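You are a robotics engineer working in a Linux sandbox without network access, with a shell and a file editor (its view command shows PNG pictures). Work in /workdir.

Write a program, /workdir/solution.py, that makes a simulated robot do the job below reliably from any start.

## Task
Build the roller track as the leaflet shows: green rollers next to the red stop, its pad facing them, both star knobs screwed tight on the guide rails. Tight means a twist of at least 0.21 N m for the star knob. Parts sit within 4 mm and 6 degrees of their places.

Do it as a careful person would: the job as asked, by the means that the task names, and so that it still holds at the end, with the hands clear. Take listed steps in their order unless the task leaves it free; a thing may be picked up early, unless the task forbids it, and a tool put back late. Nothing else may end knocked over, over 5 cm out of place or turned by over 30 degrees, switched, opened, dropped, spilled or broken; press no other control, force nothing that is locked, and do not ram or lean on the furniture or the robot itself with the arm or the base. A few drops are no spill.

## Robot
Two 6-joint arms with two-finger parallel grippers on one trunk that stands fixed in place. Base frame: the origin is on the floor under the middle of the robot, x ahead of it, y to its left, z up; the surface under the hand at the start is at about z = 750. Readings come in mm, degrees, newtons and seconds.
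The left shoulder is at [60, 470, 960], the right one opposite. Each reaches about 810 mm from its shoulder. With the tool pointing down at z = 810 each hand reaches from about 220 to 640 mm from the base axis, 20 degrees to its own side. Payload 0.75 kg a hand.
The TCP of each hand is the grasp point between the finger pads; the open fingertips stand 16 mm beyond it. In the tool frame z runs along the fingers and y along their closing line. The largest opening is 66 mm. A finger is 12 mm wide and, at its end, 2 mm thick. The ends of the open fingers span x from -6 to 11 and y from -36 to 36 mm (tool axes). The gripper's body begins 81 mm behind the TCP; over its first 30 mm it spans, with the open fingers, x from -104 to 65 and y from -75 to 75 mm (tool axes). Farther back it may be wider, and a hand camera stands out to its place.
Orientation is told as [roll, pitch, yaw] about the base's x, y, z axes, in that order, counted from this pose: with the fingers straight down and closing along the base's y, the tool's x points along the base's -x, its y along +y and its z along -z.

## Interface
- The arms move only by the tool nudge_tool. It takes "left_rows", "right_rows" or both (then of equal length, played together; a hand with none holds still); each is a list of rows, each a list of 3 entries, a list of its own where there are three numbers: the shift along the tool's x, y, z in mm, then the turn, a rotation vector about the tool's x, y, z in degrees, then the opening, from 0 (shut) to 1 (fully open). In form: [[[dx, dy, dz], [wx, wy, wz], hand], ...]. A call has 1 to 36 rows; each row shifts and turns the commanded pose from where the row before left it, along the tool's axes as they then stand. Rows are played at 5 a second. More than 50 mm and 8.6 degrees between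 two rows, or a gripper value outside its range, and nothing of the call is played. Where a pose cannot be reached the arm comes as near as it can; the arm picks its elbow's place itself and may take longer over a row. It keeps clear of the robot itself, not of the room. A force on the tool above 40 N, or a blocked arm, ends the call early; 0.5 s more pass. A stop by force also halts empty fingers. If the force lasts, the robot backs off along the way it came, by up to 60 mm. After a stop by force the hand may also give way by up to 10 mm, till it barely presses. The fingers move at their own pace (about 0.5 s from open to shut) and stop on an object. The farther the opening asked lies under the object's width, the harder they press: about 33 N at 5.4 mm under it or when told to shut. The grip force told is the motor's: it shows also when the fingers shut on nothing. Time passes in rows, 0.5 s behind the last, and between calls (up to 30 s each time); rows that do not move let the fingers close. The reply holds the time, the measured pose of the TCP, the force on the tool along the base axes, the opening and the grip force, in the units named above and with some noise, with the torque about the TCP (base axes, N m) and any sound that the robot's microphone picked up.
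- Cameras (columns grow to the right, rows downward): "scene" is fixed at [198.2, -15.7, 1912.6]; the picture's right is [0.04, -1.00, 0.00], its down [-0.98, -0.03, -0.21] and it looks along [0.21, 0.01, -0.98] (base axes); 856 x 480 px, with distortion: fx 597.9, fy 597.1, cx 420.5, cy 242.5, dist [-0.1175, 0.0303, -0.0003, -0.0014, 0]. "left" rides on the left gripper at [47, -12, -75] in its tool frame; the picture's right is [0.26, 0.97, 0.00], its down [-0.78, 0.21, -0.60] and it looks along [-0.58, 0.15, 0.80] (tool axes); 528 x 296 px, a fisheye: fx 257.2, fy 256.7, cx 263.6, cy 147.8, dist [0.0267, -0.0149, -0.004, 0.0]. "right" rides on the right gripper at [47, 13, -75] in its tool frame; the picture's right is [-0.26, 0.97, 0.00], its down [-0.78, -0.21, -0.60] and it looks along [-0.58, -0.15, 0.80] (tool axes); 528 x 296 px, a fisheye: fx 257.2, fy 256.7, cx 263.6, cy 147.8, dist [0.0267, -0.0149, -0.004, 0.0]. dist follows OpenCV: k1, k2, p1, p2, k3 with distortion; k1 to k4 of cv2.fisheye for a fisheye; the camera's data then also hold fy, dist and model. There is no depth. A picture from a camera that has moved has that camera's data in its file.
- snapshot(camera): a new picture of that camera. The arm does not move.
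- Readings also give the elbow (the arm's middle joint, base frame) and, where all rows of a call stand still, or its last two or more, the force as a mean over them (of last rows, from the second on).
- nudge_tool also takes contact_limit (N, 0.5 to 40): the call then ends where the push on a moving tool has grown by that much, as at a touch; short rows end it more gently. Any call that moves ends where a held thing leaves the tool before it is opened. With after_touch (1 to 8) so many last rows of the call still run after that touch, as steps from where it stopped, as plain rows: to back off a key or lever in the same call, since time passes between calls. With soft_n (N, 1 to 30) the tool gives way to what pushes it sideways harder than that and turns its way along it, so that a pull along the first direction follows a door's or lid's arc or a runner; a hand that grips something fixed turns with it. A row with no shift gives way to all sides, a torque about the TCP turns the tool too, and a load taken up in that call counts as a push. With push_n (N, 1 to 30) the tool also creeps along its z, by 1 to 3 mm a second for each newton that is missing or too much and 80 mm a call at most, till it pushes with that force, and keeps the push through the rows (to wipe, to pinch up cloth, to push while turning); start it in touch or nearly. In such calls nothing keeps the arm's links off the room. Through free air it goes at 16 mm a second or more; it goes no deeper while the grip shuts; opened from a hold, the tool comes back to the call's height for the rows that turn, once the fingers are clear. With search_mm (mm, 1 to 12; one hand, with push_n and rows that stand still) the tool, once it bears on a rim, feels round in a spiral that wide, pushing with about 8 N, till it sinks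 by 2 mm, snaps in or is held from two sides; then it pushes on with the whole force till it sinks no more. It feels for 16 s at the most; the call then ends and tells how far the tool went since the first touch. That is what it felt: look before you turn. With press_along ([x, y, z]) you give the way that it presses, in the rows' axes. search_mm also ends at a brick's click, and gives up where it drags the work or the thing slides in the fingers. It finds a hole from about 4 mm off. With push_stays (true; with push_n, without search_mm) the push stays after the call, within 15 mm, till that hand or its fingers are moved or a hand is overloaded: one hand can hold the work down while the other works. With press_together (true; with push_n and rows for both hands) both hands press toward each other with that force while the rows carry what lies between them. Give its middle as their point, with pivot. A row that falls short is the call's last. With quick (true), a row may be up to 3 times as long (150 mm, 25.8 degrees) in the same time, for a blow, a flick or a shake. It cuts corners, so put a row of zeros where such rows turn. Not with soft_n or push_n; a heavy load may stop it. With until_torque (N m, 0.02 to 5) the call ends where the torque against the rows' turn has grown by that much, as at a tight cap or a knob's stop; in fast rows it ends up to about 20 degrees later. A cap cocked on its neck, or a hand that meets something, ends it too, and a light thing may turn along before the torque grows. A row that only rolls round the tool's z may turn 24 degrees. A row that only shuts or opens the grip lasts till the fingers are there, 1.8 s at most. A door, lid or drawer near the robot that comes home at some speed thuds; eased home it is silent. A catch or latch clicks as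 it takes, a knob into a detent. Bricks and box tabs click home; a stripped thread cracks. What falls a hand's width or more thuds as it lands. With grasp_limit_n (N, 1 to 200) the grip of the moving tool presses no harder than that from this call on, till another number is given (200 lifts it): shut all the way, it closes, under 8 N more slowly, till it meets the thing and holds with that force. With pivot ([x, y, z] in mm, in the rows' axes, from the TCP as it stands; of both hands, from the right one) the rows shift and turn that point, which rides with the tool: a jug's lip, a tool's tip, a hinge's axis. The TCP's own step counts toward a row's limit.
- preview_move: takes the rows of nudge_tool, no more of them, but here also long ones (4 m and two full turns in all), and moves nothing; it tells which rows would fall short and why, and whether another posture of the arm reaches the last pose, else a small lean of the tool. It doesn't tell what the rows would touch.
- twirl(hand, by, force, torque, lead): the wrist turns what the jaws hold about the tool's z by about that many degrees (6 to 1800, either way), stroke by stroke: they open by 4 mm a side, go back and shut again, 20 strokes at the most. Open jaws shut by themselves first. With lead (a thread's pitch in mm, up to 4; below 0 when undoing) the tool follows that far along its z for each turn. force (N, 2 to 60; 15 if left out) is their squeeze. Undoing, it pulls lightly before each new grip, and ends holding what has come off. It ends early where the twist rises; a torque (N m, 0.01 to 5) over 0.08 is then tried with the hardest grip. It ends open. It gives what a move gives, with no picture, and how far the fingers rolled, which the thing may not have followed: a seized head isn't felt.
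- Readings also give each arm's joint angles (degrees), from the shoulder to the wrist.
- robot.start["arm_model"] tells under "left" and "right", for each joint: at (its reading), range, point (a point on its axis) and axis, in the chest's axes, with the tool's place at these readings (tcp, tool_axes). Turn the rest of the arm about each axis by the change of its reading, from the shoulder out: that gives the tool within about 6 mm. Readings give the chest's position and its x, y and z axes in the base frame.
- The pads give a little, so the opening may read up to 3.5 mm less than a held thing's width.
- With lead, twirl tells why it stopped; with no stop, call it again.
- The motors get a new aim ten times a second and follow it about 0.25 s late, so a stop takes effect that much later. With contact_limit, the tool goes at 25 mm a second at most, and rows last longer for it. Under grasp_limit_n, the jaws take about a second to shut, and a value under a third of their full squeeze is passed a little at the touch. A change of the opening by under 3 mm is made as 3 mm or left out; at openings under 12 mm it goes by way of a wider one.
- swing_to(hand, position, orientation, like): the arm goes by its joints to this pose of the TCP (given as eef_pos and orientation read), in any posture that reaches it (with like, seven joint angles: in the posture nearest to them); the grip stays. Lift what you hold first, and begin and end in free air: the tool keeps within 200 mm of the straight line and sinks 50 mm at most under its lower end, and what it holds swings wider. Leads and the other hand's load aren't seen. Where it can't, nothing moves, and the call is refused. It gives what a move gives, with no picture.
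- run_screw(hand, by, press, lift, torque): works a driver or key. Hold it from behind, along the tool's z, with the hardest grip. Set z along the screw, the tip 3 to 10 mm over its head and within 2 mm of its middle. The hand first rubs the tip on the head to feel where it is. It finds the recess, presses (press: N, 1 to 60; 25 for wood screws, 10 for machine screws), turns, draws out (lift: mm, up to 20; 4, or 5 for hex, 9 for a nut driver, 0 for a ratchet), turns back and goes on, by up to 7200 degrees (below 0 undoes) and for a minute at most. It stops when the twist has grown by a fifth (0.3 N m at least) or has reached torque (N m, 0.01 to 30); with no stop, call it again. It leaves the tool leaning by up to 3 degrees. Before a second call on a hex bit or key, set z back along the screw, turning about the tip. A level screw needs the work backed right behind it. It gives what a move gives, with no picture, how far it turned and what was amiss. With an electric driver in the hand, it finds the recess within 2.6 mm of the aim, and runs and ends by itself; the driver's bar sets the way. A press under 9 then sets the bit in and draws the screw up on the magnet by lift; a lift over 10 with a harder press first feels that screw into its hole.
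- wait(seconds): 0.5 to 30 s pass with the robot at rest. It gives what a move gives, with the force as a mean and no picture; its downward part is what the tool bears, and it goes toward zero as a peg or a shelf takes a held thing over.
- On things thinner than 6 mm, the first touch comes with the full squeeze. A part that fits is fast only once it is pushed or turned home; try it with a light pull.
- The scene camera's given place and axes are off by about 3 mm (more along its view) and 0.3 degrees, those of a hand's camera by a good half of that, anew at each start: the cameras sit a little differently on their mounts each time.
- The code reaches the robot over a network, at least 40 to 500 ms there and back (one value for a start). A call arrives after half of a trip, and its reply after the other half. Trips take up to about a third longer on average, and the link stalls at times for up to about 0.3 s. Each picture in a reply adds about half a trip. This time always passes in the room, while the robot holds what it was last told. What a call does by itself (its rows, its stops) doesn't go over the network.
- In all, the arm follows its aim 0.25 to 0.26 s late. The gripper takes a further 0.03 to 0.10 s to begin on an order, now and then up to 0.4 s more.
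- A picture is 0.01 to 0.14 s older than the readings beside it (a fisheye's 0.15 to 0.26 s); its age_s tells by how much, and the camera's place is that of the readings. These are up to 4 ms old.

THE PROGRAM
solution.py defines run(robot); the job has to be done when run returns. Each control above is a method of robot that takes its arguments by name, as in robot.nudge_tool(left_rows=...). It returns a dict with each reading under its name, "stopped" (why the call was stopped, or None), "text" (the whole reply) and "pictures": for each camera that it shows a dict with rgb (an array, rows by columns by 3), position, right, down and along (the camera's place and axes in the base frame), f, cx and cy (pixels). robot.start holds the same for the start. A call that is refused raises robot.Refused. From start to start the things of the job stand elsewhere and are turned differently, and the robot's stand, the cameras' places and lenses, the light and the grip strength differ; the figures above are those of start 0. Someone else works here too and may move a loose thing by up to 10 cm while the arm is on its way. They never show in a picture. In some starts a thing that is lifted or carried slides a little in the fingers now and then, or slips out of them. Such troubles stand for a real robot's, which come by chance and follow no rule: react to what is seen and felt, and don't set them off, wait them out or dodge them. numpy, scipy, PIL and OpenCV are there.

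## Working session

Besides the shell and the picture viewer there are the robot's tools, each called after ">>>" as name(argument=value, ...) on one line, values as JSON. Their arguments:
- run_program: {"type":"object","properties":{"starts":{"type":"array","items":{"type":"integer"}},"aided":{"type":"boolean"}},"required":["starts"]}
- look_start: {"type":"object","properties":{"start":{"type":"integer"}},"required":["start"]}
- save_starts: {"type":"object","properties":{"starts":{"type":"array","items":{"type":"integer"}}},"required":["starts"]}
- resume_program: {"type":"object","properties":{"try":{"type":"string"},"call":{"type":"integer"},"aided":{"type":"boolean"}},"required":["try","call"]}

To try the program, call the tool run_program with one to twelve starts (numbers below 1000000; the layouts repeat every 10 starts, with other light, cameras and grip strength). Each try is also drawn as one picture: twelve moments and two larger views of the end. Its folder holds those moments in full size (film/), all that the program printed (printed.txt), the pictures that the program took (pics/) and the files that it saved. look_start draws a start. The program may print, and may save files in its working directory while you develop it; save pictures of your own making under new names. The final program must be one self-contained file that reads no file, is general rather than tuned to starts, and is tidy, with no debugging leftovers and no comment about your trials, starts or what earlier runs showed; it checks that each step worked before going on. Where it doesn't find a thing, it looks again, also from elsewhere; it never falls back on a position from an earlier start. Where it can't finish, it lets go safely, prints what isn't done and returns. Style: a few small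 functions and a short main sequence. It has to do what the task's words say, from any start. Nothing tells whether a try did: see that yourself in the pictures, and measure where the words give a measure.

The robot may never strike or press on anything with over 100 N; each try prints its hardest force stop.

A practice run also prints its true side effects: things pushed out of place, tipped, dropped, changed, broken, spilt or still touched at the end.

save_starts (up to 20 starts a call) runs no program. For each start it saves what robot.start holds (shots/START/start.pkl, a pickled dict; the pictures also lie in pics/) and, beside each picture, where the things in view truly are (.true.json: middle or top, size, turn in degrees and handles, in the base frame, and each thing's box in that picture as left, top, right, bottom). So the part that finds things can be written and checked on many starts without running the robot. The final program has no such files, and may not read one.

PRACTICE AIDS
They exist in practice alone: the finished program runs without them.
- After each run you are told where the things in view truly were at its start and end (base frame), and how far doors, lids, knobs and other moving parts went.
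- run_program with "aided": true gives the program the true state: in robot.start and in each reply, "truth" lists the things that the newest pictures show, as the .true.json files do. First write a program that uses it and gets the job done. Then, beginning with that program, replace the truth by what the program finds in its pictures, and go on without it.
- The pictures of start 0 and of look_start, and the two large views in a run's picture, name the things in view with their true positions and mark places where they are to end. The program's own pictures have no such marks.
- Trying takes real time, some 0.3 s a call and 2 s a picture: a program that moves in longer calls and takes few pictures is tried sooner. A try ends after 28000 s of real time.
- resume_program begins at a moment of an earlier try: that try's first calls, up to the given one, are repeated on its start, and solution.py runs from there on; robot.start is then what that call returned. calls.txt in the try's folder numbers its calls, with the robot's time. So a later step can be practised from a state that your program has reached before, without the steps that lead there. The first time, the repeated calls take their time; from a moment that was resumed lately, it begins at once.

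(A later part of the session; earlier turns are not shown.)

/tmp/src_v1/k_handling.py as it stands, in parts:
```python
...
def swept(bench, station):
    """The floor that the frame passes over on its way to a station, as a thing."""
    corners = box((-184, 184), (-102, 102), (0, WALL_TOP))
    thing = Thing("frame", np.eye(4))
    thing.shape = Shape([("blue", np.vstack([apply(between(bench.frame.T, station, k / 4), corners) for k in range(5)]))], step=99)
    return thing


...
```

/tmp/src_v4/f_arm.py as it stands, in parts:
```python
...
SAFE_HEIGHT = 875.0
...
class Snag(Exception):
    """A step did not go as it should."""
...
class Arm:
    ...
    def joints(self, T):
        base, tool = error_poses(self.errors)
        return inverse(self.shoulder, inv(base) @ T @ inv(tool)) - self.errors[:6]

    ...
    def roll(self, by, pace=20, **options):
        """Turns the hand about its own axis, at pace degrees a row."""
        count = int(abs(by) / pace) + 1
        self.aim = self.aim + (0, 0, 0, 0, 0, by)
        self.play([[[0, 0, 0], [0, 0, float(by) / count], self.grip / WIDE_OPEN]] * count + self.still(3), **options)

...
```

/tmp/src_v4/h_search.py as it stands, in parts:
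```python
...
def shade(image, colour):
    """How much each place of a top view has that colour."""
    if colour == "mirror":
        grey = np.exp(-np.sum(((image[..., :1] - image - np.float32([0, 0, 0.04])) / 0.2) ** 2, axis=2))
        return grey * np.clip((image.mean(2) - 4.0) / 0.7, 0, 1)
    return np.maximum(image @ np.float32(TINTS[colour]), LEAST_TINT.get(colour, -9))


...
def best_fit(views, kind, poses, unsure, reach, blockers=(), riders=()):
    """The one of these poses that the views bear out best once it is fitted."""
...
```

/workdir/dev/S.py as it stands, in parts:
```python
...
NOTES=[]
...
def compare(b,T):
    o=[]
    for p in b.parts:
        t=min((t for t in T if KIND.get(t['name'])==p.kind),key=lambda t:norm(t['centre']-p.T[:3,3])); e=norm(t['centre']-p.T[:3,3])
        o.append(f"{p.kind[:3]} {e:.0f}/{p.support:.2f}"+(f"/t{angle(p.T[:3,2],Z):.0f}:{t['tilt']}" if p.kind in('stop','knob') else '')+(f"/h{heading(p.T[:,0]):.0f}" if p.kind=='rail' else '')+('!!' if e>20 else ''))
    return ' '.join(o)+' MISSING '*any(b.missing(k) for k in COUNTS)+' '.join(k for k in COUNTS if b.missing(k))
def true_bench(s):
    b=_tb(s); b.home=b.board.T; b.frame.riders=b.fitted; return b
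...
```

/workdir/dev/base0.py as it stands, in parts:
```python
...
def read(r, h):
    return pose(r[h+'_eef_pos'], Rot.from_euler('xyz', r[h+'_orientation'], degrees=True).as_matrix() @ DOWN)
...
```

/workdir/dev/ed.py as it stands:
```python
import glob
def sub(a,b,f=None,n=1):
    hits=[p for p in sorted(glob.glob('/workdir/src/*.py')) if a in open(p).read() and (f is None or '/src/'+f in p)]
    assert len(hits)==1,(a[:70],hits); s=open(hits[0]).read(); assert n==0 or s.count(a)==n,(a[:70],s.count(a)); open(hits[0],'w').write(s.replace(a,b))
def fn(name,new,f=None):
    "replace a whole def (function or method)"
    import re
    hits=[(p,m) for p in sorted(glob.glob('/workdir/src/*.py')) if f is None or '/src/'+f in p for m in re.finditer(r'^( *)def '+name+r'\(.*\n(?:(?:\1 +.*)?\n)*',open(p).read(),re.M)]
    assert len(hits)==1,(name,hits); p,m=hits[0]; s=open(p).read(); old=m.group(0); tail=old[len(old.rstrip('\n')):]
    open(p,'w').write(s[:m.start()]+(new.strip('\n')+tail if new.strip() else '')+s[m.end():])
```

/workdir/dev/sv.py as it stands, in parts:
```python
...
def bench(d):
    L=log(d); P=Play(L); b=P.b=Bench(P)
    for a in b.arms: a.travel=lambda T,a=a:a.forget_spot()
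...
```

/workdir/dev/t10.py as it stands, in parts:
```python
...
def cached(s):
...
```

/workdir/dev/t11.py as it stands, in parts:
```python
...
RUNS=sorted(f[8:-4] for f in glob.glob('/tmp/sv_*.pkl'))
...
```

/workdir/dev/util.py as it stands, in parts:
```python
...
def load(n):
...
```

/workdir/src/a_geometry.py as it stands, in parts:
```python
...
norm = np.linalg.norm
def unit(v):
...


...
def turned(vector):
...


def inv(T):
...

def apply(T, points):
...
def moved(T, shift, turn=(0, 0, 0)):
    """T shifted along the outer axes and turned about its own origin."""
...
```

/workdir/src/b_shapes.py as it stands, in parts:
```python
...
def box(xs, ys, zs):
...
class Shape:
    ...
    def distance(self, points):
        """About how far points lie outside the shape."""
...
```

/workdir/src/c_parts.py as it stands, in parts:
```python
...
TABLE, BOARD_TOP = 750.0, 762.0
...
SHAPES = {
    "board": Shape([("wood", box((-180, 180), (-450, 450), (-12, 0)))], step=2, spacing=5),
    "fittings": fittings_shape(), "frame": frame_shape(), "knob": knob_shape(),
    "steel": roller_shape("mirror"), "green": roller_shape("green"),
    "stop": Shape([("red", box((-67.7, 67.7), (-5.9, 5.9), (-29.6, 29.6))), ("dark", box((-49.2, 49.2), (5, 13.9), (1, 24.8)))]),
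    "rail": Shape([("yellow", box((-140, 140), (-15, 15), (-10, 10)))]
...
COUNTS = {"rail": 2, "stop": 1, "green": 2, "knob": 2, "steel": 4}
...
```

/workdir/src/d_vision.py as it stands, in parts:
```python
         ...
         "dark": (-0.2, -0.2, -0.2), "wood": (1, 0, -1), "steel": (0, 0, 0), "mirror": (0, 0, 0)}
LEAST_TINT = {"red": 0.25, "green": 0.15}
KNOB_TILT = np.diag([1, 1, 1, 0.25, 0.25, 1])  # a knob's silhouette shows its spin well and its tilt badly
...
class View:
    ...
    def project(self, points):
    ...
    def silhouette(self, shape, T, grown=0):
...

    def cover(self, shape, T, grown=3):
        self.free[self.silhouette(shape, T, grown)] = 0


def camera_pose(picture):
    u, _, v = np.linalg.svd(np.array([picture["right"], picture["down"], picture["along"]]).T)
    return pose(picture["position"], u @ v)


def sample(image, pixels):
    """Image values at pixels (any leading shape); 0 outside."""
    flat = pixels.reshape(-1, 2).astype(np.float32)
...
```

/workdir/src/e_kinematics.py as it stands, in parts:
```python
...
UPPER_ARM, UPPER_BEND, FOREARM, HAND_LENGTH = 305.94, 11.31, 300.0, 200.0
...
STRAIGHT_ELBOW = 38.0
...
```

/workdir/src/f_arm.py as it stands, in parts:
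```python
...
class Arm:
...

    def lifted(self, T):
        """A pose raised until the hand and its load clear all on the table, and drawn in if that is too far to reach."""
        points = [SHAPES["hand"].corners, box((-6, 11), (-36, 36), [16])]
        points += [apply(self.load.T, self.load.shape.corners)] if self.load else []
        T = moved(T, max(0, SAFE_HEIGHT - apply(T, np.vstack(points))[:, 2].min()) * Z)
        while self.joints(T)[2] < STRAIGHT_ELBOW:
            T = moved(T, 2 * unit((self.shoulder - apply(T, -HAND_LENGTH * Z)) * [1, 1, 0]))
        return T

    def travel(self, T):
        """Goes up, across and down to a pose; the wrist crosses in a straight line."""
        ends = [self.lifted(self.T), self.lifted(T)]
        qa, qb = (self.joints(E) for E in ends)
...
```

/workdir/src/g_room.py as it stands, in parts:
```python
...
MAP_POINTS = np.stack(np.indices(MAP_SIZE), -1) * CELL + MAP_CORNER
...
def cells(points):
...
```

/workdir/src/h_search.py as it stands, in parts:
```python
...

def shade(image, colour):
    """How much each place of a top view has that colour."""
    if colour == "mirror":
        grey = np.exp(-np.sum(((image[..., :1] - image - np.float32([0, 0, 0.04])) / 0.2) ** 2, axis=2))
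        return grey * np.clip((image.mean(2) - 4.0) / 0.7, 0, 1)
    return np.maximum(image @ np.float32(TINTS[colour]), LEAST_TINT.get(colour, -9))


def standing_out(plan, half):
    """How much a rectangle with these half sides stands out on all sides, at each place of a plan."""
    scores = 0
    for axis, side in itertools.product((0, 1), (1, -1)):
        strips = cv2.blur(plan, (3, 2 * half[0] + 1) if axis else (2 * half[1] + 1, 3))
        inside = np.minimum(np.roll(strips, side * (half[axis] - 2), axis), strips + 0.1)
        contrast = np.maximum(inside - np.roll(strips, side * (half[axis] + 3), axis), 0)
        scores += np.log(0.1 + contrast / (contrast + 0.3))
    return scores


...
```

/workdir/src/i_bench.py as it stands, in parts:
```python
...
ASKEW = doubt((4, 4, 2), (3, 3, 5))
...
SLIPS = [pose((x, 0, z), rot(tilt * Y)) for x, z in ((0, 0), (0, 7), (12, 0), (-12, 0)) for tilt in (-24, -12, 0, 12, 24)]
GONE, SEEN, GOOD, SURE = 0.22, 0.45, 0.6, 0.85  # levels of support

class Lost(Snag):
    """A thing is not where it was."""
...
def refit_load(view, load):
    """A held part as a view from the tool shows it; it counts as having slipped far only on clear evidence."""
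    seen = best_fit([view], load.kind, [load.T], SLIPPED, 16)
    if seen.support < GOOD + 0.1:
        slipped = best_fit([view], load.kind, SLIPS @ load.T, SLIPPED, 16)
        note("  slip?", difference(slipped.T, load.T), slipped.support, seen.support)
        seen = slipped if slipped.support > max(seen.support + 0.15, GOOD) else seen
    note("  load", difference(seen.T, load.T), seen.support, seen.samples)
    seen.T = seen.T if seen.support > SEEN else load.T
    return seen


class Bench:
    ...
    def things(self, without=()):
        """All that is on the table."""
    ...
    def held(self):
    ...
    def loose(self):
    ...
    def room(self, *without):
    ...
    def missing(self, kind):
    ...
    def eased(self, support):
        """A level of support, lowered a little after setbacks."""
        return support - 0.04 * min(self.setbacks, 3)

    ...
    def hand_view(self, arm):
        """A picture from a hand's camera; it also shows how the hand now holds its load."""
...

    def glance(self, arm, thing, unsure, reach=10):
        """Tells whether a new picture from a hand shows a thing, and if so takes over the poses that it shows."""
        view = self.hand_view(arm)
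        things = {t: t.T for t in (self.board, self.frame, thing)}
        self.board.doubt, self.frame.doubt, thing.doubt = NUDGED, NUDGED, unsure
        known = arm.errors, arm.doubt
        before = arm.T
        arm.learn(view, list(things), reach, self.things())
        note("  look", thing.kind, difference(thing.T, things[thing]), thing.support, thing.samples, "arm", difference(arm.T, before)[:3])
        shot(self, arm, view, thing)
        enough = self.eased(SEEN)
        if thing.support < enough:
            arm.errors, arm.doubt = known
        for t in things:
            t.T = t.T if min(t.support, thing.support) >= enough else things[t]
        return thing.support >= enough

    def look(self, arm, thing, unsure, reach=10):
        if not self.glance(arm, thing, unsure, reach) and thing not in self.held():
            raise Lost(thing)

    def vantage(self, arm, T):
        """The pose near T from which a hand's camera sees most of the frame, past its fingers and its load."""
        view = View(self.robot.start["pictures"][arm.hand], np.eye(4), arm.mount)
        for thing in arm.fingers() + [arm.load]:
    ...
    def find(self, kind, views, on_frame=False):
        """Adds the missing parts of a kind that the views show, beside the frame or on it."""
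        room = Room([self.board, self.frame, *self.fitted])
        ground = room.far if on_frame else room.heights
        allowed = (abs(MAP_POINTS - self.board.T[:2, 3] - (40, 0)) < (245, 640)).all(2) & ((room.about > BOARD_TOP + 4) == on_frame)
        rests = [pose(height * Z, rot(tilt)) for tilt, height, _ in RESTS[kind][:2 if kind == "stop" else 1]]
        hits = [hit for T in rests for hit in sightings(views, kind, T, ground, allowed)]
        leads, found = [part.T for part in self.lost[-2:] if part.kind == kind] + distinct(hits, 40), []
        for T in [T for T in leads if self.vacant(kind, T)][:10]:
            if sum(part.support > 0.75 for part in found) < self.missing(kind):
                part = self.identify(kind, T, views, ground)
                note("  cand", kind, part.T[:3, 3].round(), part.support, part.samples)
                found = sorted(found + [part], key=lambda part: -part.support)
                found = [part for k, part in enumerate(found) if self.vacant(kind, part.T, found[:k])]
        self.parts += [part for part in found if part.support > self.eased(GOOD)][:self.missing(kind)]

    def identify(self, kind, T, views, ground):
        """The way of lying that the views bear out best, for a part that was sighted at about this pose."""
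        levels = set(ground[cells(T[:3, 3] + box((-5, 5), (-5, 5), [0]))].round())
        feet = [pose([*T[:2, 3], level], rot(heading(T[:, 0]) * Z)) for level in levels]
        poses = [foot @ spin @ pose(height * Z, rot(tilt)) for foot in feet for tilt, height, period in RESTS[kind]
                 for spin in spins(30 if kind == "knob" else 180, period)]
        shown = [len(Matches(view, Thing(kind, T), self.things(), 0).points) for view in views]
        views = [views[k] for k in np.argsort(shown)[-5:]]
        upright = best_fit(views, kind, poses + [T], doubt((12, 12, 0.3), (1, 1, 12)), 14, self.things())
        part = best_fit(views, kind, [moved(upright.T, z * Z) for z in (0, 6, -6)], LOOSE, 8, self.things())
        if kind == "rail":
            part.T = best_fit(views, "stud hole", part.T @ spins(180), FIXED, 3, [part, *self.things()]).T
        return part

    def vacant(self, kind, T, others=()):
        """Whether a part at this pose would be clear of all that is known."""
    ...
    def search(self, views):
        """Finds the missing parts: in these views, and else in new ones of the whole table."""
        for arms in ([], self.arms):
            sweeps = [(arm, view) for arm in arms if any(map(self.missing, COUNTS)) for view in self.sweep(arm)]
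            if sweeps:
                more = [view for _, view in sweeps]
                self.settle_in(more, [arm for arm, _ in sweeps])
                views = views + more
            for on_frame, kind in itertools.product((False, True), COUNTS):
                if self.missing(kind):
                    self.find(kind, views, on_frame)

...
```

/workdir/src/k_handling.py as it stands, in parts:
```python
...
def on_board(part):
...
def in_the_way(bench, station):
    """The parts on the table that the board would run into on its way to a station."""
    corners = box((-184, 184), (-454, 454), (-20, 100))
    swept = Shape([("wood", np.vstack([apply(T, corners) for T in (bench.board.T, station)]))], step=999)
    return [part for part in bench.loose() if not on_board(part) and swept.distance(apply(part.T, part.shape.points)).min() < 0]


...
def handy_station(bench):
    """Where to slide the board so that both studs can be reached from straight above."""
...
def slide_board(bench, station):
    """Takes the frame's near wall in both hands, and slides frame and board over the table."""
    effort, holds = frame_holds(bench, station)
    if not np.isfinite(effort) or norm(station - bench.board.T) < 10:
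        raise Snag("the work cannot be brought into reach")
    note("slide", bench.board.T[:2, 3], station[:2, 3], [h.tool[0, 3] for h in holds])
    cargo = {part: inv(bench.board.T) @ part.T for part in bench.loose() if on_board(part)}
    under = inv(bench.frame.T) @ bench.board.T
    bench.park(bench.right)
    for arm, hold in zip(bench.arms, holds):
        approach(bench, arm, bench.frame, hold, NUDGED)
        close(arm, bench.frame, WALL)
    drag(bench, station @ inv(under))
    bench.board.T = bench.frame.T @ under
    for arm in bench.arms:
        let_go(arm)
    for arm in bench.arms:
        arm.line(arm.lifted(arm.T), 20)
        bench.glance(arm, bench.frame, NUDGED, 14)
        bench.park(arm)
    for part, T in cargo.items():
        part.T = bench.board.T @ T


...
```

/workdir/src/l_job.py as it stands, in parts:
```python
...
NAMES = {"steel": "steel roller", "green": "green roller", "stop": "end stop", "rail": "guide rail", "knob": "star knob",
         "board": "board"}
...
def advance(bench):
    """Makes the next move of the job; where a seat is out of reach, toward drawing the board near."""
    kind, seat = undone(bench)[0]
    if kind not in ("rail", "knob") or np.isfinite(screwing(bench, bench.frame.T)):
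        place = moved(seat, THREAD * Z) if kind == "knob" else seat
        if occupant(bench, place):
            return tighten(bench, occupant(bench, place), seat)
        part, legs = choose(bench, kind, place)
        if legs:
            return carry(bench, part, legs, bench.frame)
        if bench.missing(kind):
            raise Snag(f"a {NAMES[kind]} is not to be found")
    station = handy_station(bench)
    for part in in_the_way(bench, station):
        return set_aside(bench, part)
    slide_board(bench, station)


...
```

```bash
cp -r /workdir/src /tmp/src_v5; cd /workdir/dev; python3 - <<'E'
from ed import *
# white balance, odd shade
sub('''def shade(image, colour):
    """How much each place of a top view has that colour."""
    if colour == "mirror":
        grey = np.exp(-np.sum(((image[..., :1] - image - np.float32([0, 0, 0.04])) / 0.2) ** 2, axis=2))
        return grey * np.clip((image.mean(2) - 4.0) / 0.7, 0, 1)
''','''def shade(image, colour):
    """How much each place of a top view has that colour; bright steel is grey, or else unlike what is round it."""
    if colour == "mirror":
        grey = np.exp(-np.sum(((image[..., :1] - image - np.float32([0, 0, 0.04])) / 0.2) ** 2, axis=2))
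        around = cv2.medianBlur(np.uint8(image * 42), 31) / np.float32(42)
        return np.dstack([grey * np.clip((image.mean(2) - 4.0) / 0.7, 0, 1), norm(image - around, axis=2)])
''')
sub("contrast = np.maximum(inside - np.roll(strips, side * (half[axis] + 3), axis), 0)","contrast = np.atleast_3d(inside - np.roll(strips, side * (half[axis] + 3), axis)).max(2, initial=0)")
sub('''    def cover(self, shape, T, grown=3):
        self.free[self.silhouette(shape, T, grown)] = 0
''','''    def cover(self, shape, T, grown=3):
        self.free[self.silhouette(shape, T, grown)] = 0

    def balance(self, wood):
        """Takes out the colour cast, going by these points of bare wood."""
        pixels = self.project(wood)
        pixels = pixels[sample(self.free, pixels) > 0]
        if len(pixels) > 20:
            gains = np.float32(WOOD) / np.median(sample(self.rgb, pixels) + 1, axis=0)
            self.rgb = self.rgb * gains / gains.mean()
''')
sub('''LEAST_TINT = {''','''WOOD = (235, 218, 170)
LEAST_TINT = {''')
sub('''            for on_frame, kind in itertools.product((False, True), COUNTS):
''','''            wood = apply(self.board.T, box(range(-170, 171, 16), range(-440, 441, 16), [0]))
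            wood = wood[self.room().far[cells(wood)] < BOARD_TOP + 4]
            for view in views:
                view.balance(wood)
            for on_frame, kind in itertools.product((False, True), COUNTS):
''')
sub('''        allowed = (abs(MAP_POINTS - self.board.T[:2, 3] - (40, 0)) < (245, 640)).all(2) & ((room.about > BOARD_TOP + 4) == on_frame)
''','''        allowed = (abs(MAP_POINTS - self.board.T[:2, 3] - (40, 0)) < (245, 640)).all(2) & ((room.about > BOARD_TOP + 4) == on_frame)
        allowed &= self.room().heights < SAFE_HEIGHT
''')
sub("self.lost[-2:]","self.lost[-4:]")
sub("if self.vacant(kind, T)][:10]:","if self.vacant(kind, T)][:14]:")
sub("self.parts += [part for part in found if part.support > self.eased(GOOD)]","self.parts += [part for part in found if part.support > self.eased(GOOD) and part.samples > 25]")
sub("box((-5, 5), (-5, 5), [0])","box((-14, 0, 14), (-14, 0, 14), [0])")
sub("return support - 0.04 * min(self.setbacks, 3)","return support * (1 - 0.065 * min(self.setbacks, 4))")
# own base
fn('lifted','''
    def lifted(self, T):
        """A pose raised until hand and load clear the table's things and the shoulder, and drawn in if out of reach."""
        points = [SHAPES["hand"].corners, box((-6, 11), (-36, 0, 36), [16])]
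        points += [apply(self.load.T, self.load.shape.points[::10])] if self.load else []
        points = apply(T, np.vstack(points))
        floor = SAFE_HEIGHT + np.interp(norm((points - self.shoulder)[:, :2], axis=1), (75, 125), (125, 0))
        T = moved(T, np.max(floor - points[:, 2], initial=0) * Z)
        while self.joints(T)[2] < STRAIGHT_ELBOW:
            T = moved(T, 2 * unit((self.shoulder - apply(T, -HAND_LENGTH * Z)) * [1, 1, 0]))
        return T
''')
# stop's pad
sub('''    def glance(self, arm, thing, unsure, reach=10):
        """Tells whether a new picture from a hand shows a thing, and if so takes over the poses that it shows."""
        view = self.hand_view(arm)
''','''    def mind_pad(self, view, stop):
        """Makes sure which way up the stop is; while it lies on its pad, that cannot be seen."""
        over = turned(180 * Y)
        kept, other = (best_fit([view], "stop", [T], ASKEW, 14, self.things([stop])) for T in (stop.T, stop.T @ over))
        if other.support > max(kept.support + 0.12, CLEAR):
            for thing in [stop] + [arm.load for arm in self.arms if arm.part is stop]:
                thing.T = thing.T @ over
            raise Snag("the end stop is the other way up")

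    def glance(self, arm, thing, unsure, reach=10):
        """Tells whether a new picture from a hand shows a thing, and if so takes over the poses that it shows."""
        view = self.hand_view(arm)
        if thing.kind == "stop":
            self.mind_pad(view, thing)
''')
sub("GONE, SEEN, GOOD, SURE = 0.22, 0.45, 0.6, 0.85","GONE, SEEN, GOOD, CLEAR, SURE = 0.22, 0.45, 0.6, 0.72, 0.85")
sub("if seen.support < GOOD + 0.1:","if seen.support < CLEAR:")
sub("part.support > 0.75","part.support > CLEAR")
fn('look','''
    def look(self, arm, thing, unsure, reach=10):
        """A glance that has to show the thing; a knob has to show clearly, since its ways of lying look much alike."""
        seen = self.glance(arm, thing, unsure, reach) and (thing.kind != "knob" or thing.support > self.eased(CLEAR))
        if not seen and thing not in self.held():
            raise Lost(thing)
''')
sub('''        if bench.missing(kind):
            raise Snag(f"a {NAMES[kind]} is not to be found")
''','''        if bench.missing(kind) or bench.setbacks % 2:
            raise Lost(*(part for part in bench.loose() if part.kind == kind))
''')
E
./py <<'E'
for s in range(10):
    b=true_bench(s); o=[]
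    for p in b.loose():
        if on_board(p):
            c=apply(inv(b.board.T),p.T[:3,3]); e=min(180-abs(c[0]),450-abs(c[1]))
            if e<50: o.append((p.kind,c[:2].round(),round(e)))
    st=handy_station(b); print(s,o,'| way',[p.kind for p in in_the_way(b,st)],st[:2,3],b.board.T[:2,3])
E
grep -h "choose.* inf" ../runs/018_*/notes.txt | awk '{print $3}' | sort | uniq -c; grep -B3 " slide " ../runs/018_*/notes.txt | grep MARK
```

```text
0 [('steel', array([ 54., 448.]), 2), ('stop', array([  95., -428.]), 22)] | way ['knob'] [ 382. -140.] [445. -20.]
1 [('knob', array([ -60., -426.]), 24)] | way ['stop'] [ 440. -140.] [545. -20.]
2 [('steel', array([-77., 453.]), -3)] | way ['stop', 'knob'] [ 382. -160.] [445.  30.]
3 [('steel', array([-41., 447.]), 3), ('steel', array([149., 439.]), 11), ('stop', array([ 155., -355.]), 25), ('knob', array([-113., -422.]), 28)] | way [] [ 440. -160.] [545.  30.]
4 [('knob', array([-170., -342.]), 10), ('knob', array([ -79., -412.]), 38)] | way ['stop'] [ 382. -160.] [445. -20.]
5 [('steel', array([-154.,  169.]), 26), ('stop', array([ 162., -373.]), 18), ('knob', array([-127., -424.]), 26)] | way [] [ 382. -140.] [445. -20.]
6 [('stop', array([ 147., -444.]), 6), ('knob', array([-140., -431.]), 19)] | way [] [ 382. -140.] [445.  30.]
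7 [('steel', array([151., 179.]), 29), ('knob', array([-177., -445.]), 3)] | way [] [ 382. -140.] [445. -20.]
8 [] | way ['stop', 'knob'] [ 382. -180.] [445.  30.]
9 [('steel', array([151., 461.]), -11), ('stop', array([  84., -440.]), 10), ('knob', array([-157., -447.]), 3)] | way ['knob'] [382. -60.] [445. -20.]
      2 green
     10 knob
      1 rail
     12 steel
     13 stop
../runs/018_start60/notes.txt-239 MARK 7
../runs/018_start60/notes.txt-463 MARK 11
../runs/018_start61/notes.txt-379 MARK 7
../runs/018_start61/notes.txt-617 MARK 11
../runs/018_start63/notes.txt-378 MARK 7
../runs/018_start63/notes.txt-659 MARK 11
../runs/018_start64/notes.txt-639 MARK 7
../runs/018_start64/notes.txt-864 MARK 11
../runs/018_start65/notes.txt-240 MARK 7
../runs/018_start65/notes.txt-478 MARK 11
../runs/018_start66/notes.txt-204 MARK 7
../runs/018_start66/notes.txt-430 MARK 11
../runs/018_start67/notes.txt-252 MARK 7
../runs/018_start67/notes.txt-572 MARK 10
../runs/018_start68/notes.txt-248 MARK 7
../runs/018_start68/notes.txt-536 MARK 11
../runs/018_start69/notes.txt-245 MARK 7
../runs/018_start69/notes.txt-471 MARK 11
```

```bash
cd /workdir/dev; python3 - <<'E'
from ed import *
sub("bench.missing(kind) or bench.setbacks % 2:","bench.missing(kind) or bench.setbacks % 2 == 0:")
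fn('on_board','''
def on_board(bench, part):
    """Whether a part lies on the board, well in from its edge."""
    return (abs(apply(inv(bench.board.T), part.T[:3, 3])[:2]) < (165, 435)).all()
''')
sub('''"""The parts on the table that the board would run into on its way to a station."""''','''"""The parts that the board would run into on its way to a station, or that might fall off it."""''')
sub("    return [part for part in bench.loose() if not on_board(part) and swept.distance(apply(part.T, part.shape.points)).min() < 0]",
"    return [part for part in bench.loose()\n            if not on_board(bench, part) and swept.distance(apply(part.T, part.shape.points)).min() < 0]")
sub("if on_board(part)}","if on_board(bench, part)}")
E
cat > /tmp/x4.py <<'E'
from S import *
exec(open('t11.py').read())
for s in RUNS[int(os.environ['K'])::2]:
    b,V,T=cached(s); b.parts=[]; b.sweep=lambda arm:[]; t=time.time(); NOTES.clear(); b.search(V)
    print(s[:3],s[-2:],round(time.time()-t),len(NOTES),compare(b,T),flush=True)
E
./two /tmp/x4.py | sort
```

```text
008 20 0 0  MISSING rail stop green knob steel
008 21 0 0  MISSING rail stop green knob steel
008 22 0 0  MISSING rail stop green knob steel
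008 23 0 0  MISSING rail stop green knob steel
008 24 0 0  MISSING rail stop green knob steel
008 25 0 0  MISSING rail stop green knob steel
008 26 0 0  MISSING rail stop green knob steel
008 27 0 0  MISSING rail stop green knob steel
008 28 0 0  MISSING rail stop green knob steel
008 29 0 0  MISSING rail stop green knob steel
017 30 0 0  MISSING rail stop green knob steel
017 31 0 0  MISSING rail stop green knob steel
017 32 0 0  MISSING rail stop green knob steel
017 33 0 0  MISSING rail stop green knob steel
017 34 0 0  MISSING rail stop green knob steel
017 36 0 0  MISSING rail stop green knob steel
017 37 0 0  MISSING rail stop green knob steel
017 38 0 0  MISSING rail stop green knob steel
017 39 0 0  MISSING rail stop green knob steel
017 55 0 0  MISSING rail stop green knob steel
018 60 0 0  MISSING rail stop green knob steel
018 61 0 0  MISSING rail stop green knob steel
018 62 0 0  MISSING rail stop green knob steel
018 63 0 0  MISSING rail stop green knob steel
018 64 0 0  MISSING rail stop green knob steel
018 65 0 0  MISSING rail stop green knob steel
018 66 0 0  MISSING rail stop green knob steel
018 67 0 0  MISSING rail stop green knob steel
018 68 0 0  MISSING rail stop green knob steel
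018 69 0 0  MISSING rail stop green knob steel
```

```bash
cd /workdir/dev; sed -i 's/b.search(V)/Bench.search(b,V)/' /tmp/x4.py; ./two /tmp/x4.py | sort
```

```text
008 20 26 13 rai 1/0.85/h180 rai 1/0.85/h-180 sto 5/0.88/t0:0 gre 1/0.90 gre 1/0.89 kno 1/0.90/t0:0 kno 1/0.87/t88:90 ste 1/0.88 ste 1/0.84 ste 1/0.83 ste 1/0.79
008 21 29 17 rai 1/0.88/h-180 rai 1/0.78/h-180 sto 5/0.82/t0:0 gre 1/0.91 gre 2/0.91 kno 1/0.99/t0:0 kno 2/0.96/t0:0 ste 2/0.86 ste 2/0.82 ste 3/0.82 ste 3/0.79
008 22 40 23 rai 0/0.74/h-180 rai 0/0.69/h-180 sto 3/0.88/t93:94 gre 2/0.90 gre 1/0.88 kno 1/0.96/t180:180 kno 1/0.95/t0:0 ste 3/0.87 ste 2/0.84 ste 2/0.81 ste 2/0.81
008 23 49 37 rai 0/0.95/h180 rai 1/0.94/h180 sto 4/0.84/t0:0 gre 2/0.90 gre 3/0.90 kno 1/1.00/t0:0 kno 1/0.99/t0:0 ste 2/0.87 ste 4/0.86 ste 1/0.84 ste 3/0.84
008 24 38 22 rai 1/0.87/h180 rai 1/0.80/h180 sto 5/0.92/t90:90 gre 3/0.91 gre 2/0.90 kno 2/0.97/t0:0 kno 2/0.88/t0:0 ste 3/0.90 ste 3/0.86 ste 4/0.79 ste 5/0.65
008 25 24 11 rai 1/0.85/h180 rai 1/0.82/h180 sto 4/0.84/t0:0 gre 2/0.90 gre 2/0.87 kno 1/0.97/t0:0 kno 1/0.93/t0:0 ste 1/0.92 ste 2/0.88 ste 2/0.86 ste 2/0.83
008 26 31 21 rai 1/0.94/h-180 rai 1/0.86/h-180 sto 4/0.93/t1:0 gre 1/0.89 gre 2/0.84 kno 1/0.98/t0:0 kno 1/0.91/t0:0 ste 1/0.82 ste 1/0.76 ste 0/0.76 ste 3/0.69
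008 27 30 16 rai 0/0.90/h-179 rai 0/0.87/h-179 sto 5/0.73/t0:0 gre 2/0.90 gre 1/0.90 kno 1/0.99/t0:0 kno 1/0.91/t0:0 ste 2/0.86 ste 1/0.84 ste 2/0.80 ste 3/0.77
008 28 25 11 rai 1/0.93/h-179 rai 1/0.84/h-180 sto 6/0.84/t0:0 gre 1/0.90 gre 1/0.86 kno 2/0.94/t180:180 kno 2/0.88/t0:0 ste 1/0.84 ste 2/0.82 ste 1/0.81 ste 1/0.75
008 29 34 15 rai 1/0.94/h180 rai 1/0.82/h180 sto 4/0.86/t0:0 gre 2/0.90 gre 2/0.81 kno 6/0.92/t0:0 kno 1/0.86/t0:0 ste 3/0.88 ste 2/0.84 ste 3/0.76 ste 6/0.73
017 30 23 11 rai 1/0.84/h-180 rai 0/0.80/h-180 sto 5/0.84/t0:0 gre 2/0.91 gre 2/0.87 kno 1/0.99/t0:0 kno 3/0.91/t91:90 ste 2/0.90 ste 2/0.86 ste 1/0.85 ste 2/0.84
017 31 29 21 rai 1/0.95/h180 rai 1/0.92/h180 sto 6/0.81/t0:0 gre 1/0.92 gre 2/0.87 kno 1/0.98/t0:0 kno 2/0.97/t0:0 ste 1/0.87 ste 2/0.85 ste 2/0.69 ste 5/0.67
017 32 25 11 rai 1/0.95/h-180 rai 1/0.94/h-180 sto 4/0.87/t93:94 gre 1/0.90 gre 1/0.88 kno 2/0.99/t0:0 kno 4/0.97/t180:180 ste 2/0.83 ste 2/0.83 ste 3/0.82 ste 1/0.82
017 33 27 11 rai 1/0.92/h-180 rai 1/0.85/h-180 sto 5/0.76/t0:0 gre 1/0.90 gre 1/0.88 kno 2/0.97/t0:0 kno 2/0.97/t0:0 ste 2/0.87 ste 1/0.86 ste 2/0.82 ste 3/0.80
017 34 34 21 rai 1/0.96/h-180 rai 2/0.91/h-180 sto 5/0.89/t89:90 gre 2/0.92 gre 3/0.91 kno 3/0.99/t0:0 kno 2/0.98/t0:0 ste 1/0.87 ste 2/0.85 ste 3/0.76 ste 3/0.61
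017 36 30 11 rai 1/0.95/h-180 rai 0/0.94/h-180 sto 4/0.90/t1:0 gre 2/0.89 gre 2/0.83 kno 1/0.99/t0:0 kno 1/0.92/t0:0 ste 2/0.82 ste 2/0.82 ste 2/0.80 ste 3/0.78
017 37 29 11 rai 0/0.86/h180 rai 0/0.83/h180 sto 4/0.73/t0:0 gre 1/0.90 gre 1/0.89 kno 1/0.98/t0:0 kno 1/0.93/t0:0 ste 2/0.86 ste 1/0.85 ste 2/0.81 ste 1/0.80
017 38 30 11 rai 0/0.91/h180 rai 1/0.89/h180 sto 5/0.86/t1:0 gre 4/0.89 gre 1/0.88 kno 1/0.97/t0:0 kno 2/0.96/t180:180 ste 1/0.85 ste 3/0.81 ste 3/0.75 ste 2/0.74
017 39 34 13 rai 1/0.92/h-180 rai 1/0.87/h-180 sto 4/0.84/t1:0 gre 2/0.90 gre 1/0.83 kno 1/0.95/t0:0 kno 1/0.94/t0:0 ste 1/0.90 ste 2/0.84 ste 2/0.78 ste 6/0.73
017 55 27 11 rai 0/0.93/h-180 rai 0/0.92/h-180 sto 4/0.86/t0:0 gre 2/0.92 gre 2/0.87 kno 1/1.00/t0:0 kno 1/0.99/t0:0 ste 2/0.89 ste 1/0.88 ste 1/0.86 ste 2/0.84
018 60 23 11 rai 0/0.96/h-180 rai 0/0.88/h-180 sto 6/0.81/t0:0 gre 1/0.91 gre 2/0.90 kno 1/1.00/t0:0 kno 2/0.85/t90:90 ste 2/0.87 ste 1/0.86 ste 1/0.85 ste 2/0.81
018 61 35 13 rai 0/0.89/h180 rai 1/0.81/h-180 sto 5/0.80/t0:0 gre 2/0.89 gre 2/0.88 kno 1/1.00/t0:0 kno 1/0.99/t0:0 ste 2/0.84 ste 1/0.80 ste 6/0.77 ste 4/0.72
018 62 27 11 rai 1/0.90/h180 rai 0/0.84/h180 sto 3/0.86/t94:94 gre 1/0.92 gre 1/0.89 kno 1/0.96/t0:0 kno 3/0.95/t180:180 ste 2/0.87 ste 1/0.86 ste 1/0.86 ste 3/0.85
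018 63 28 12 rai 1/0.95/h-180 rai 1/0.94/h180 sto 5/0.80/t0:0 gre 1/0.93 gre 1/0.90 kno 1/1.00/t0:0 kno 1/0.99/t0:0 ste 1/0.87 ste 1/0.85 ste 1/0.78 ste 2/0.77
018 64 30 11 rai 1/0.95/h180 rai 2/0.94/h180 sto 5/0.86/t91:90 gre 3/0.91 gre 3/0.89 kno 2/0.99/t0:0 kno 2/0.99/t0:0 ste 3/0.85 ste 4/0.85 ste 5/0.78 ste 4/0.77
018 65 26 11 rai 1/0.93/h-180 rai 0/0.90/h-180 sto 4/0.87/t0:0 gre 1/0.91 gre 1/0.87 kno 1/0.99/t0:0 kno 1/0.97/t0:0 ste 1/0.87 ste 2/0.87 ste 1/0.84 ste 1/0.80
018 66 27 11 rai 0/0.94/h-180 rai 0/0.92/h-180 sto 4/0.96/t1:0 gre 1/0.93 gre 1/0.93 kno 1/1.00/t0:0 kno 1/0.99/t0:0 ste 2/0.90 ste 3/0.89 ste 1/0.86 ste 4/0.76
018 67 27 11 rai 1/0.90/h-180 rai 0/0.80/h180 sto 5/0.81/t1:0 gre 2/0.92 gre 2/0.86 kno 1/0.99/t0:0 kno 1/0.98/t0:0 ste 1/0.86 ste 3/0.85 ste 2/0.83 ste 1/0.81
018 68 26 11 rai 1/0.94/h-180 rai 1/0.93/h-180 sto 4/0.84/t1:0 gre 1/0.92 gre 2/0.88 kno 1/1.00/t0:0 kno 1/0.96/t180:180 ste 2/0.87 ste 3/0.85 ste 3/0.77 ste 2/0.73
018 69 39 21 rai 1/0.89/h-180 rai 0/0.87/h-180 sto 5/0.84/t0:0 gre 3/0.90 gre 1/0.77 kno 1/0.97/t0:0 kno 1/0.89/t0:0 ste 2/0.86 ste 2/0.84 ste 2/0.81 ste 7/0.71
```

```bash
cd /workdir/dev; ./go 11
```

```text
(no output)
```

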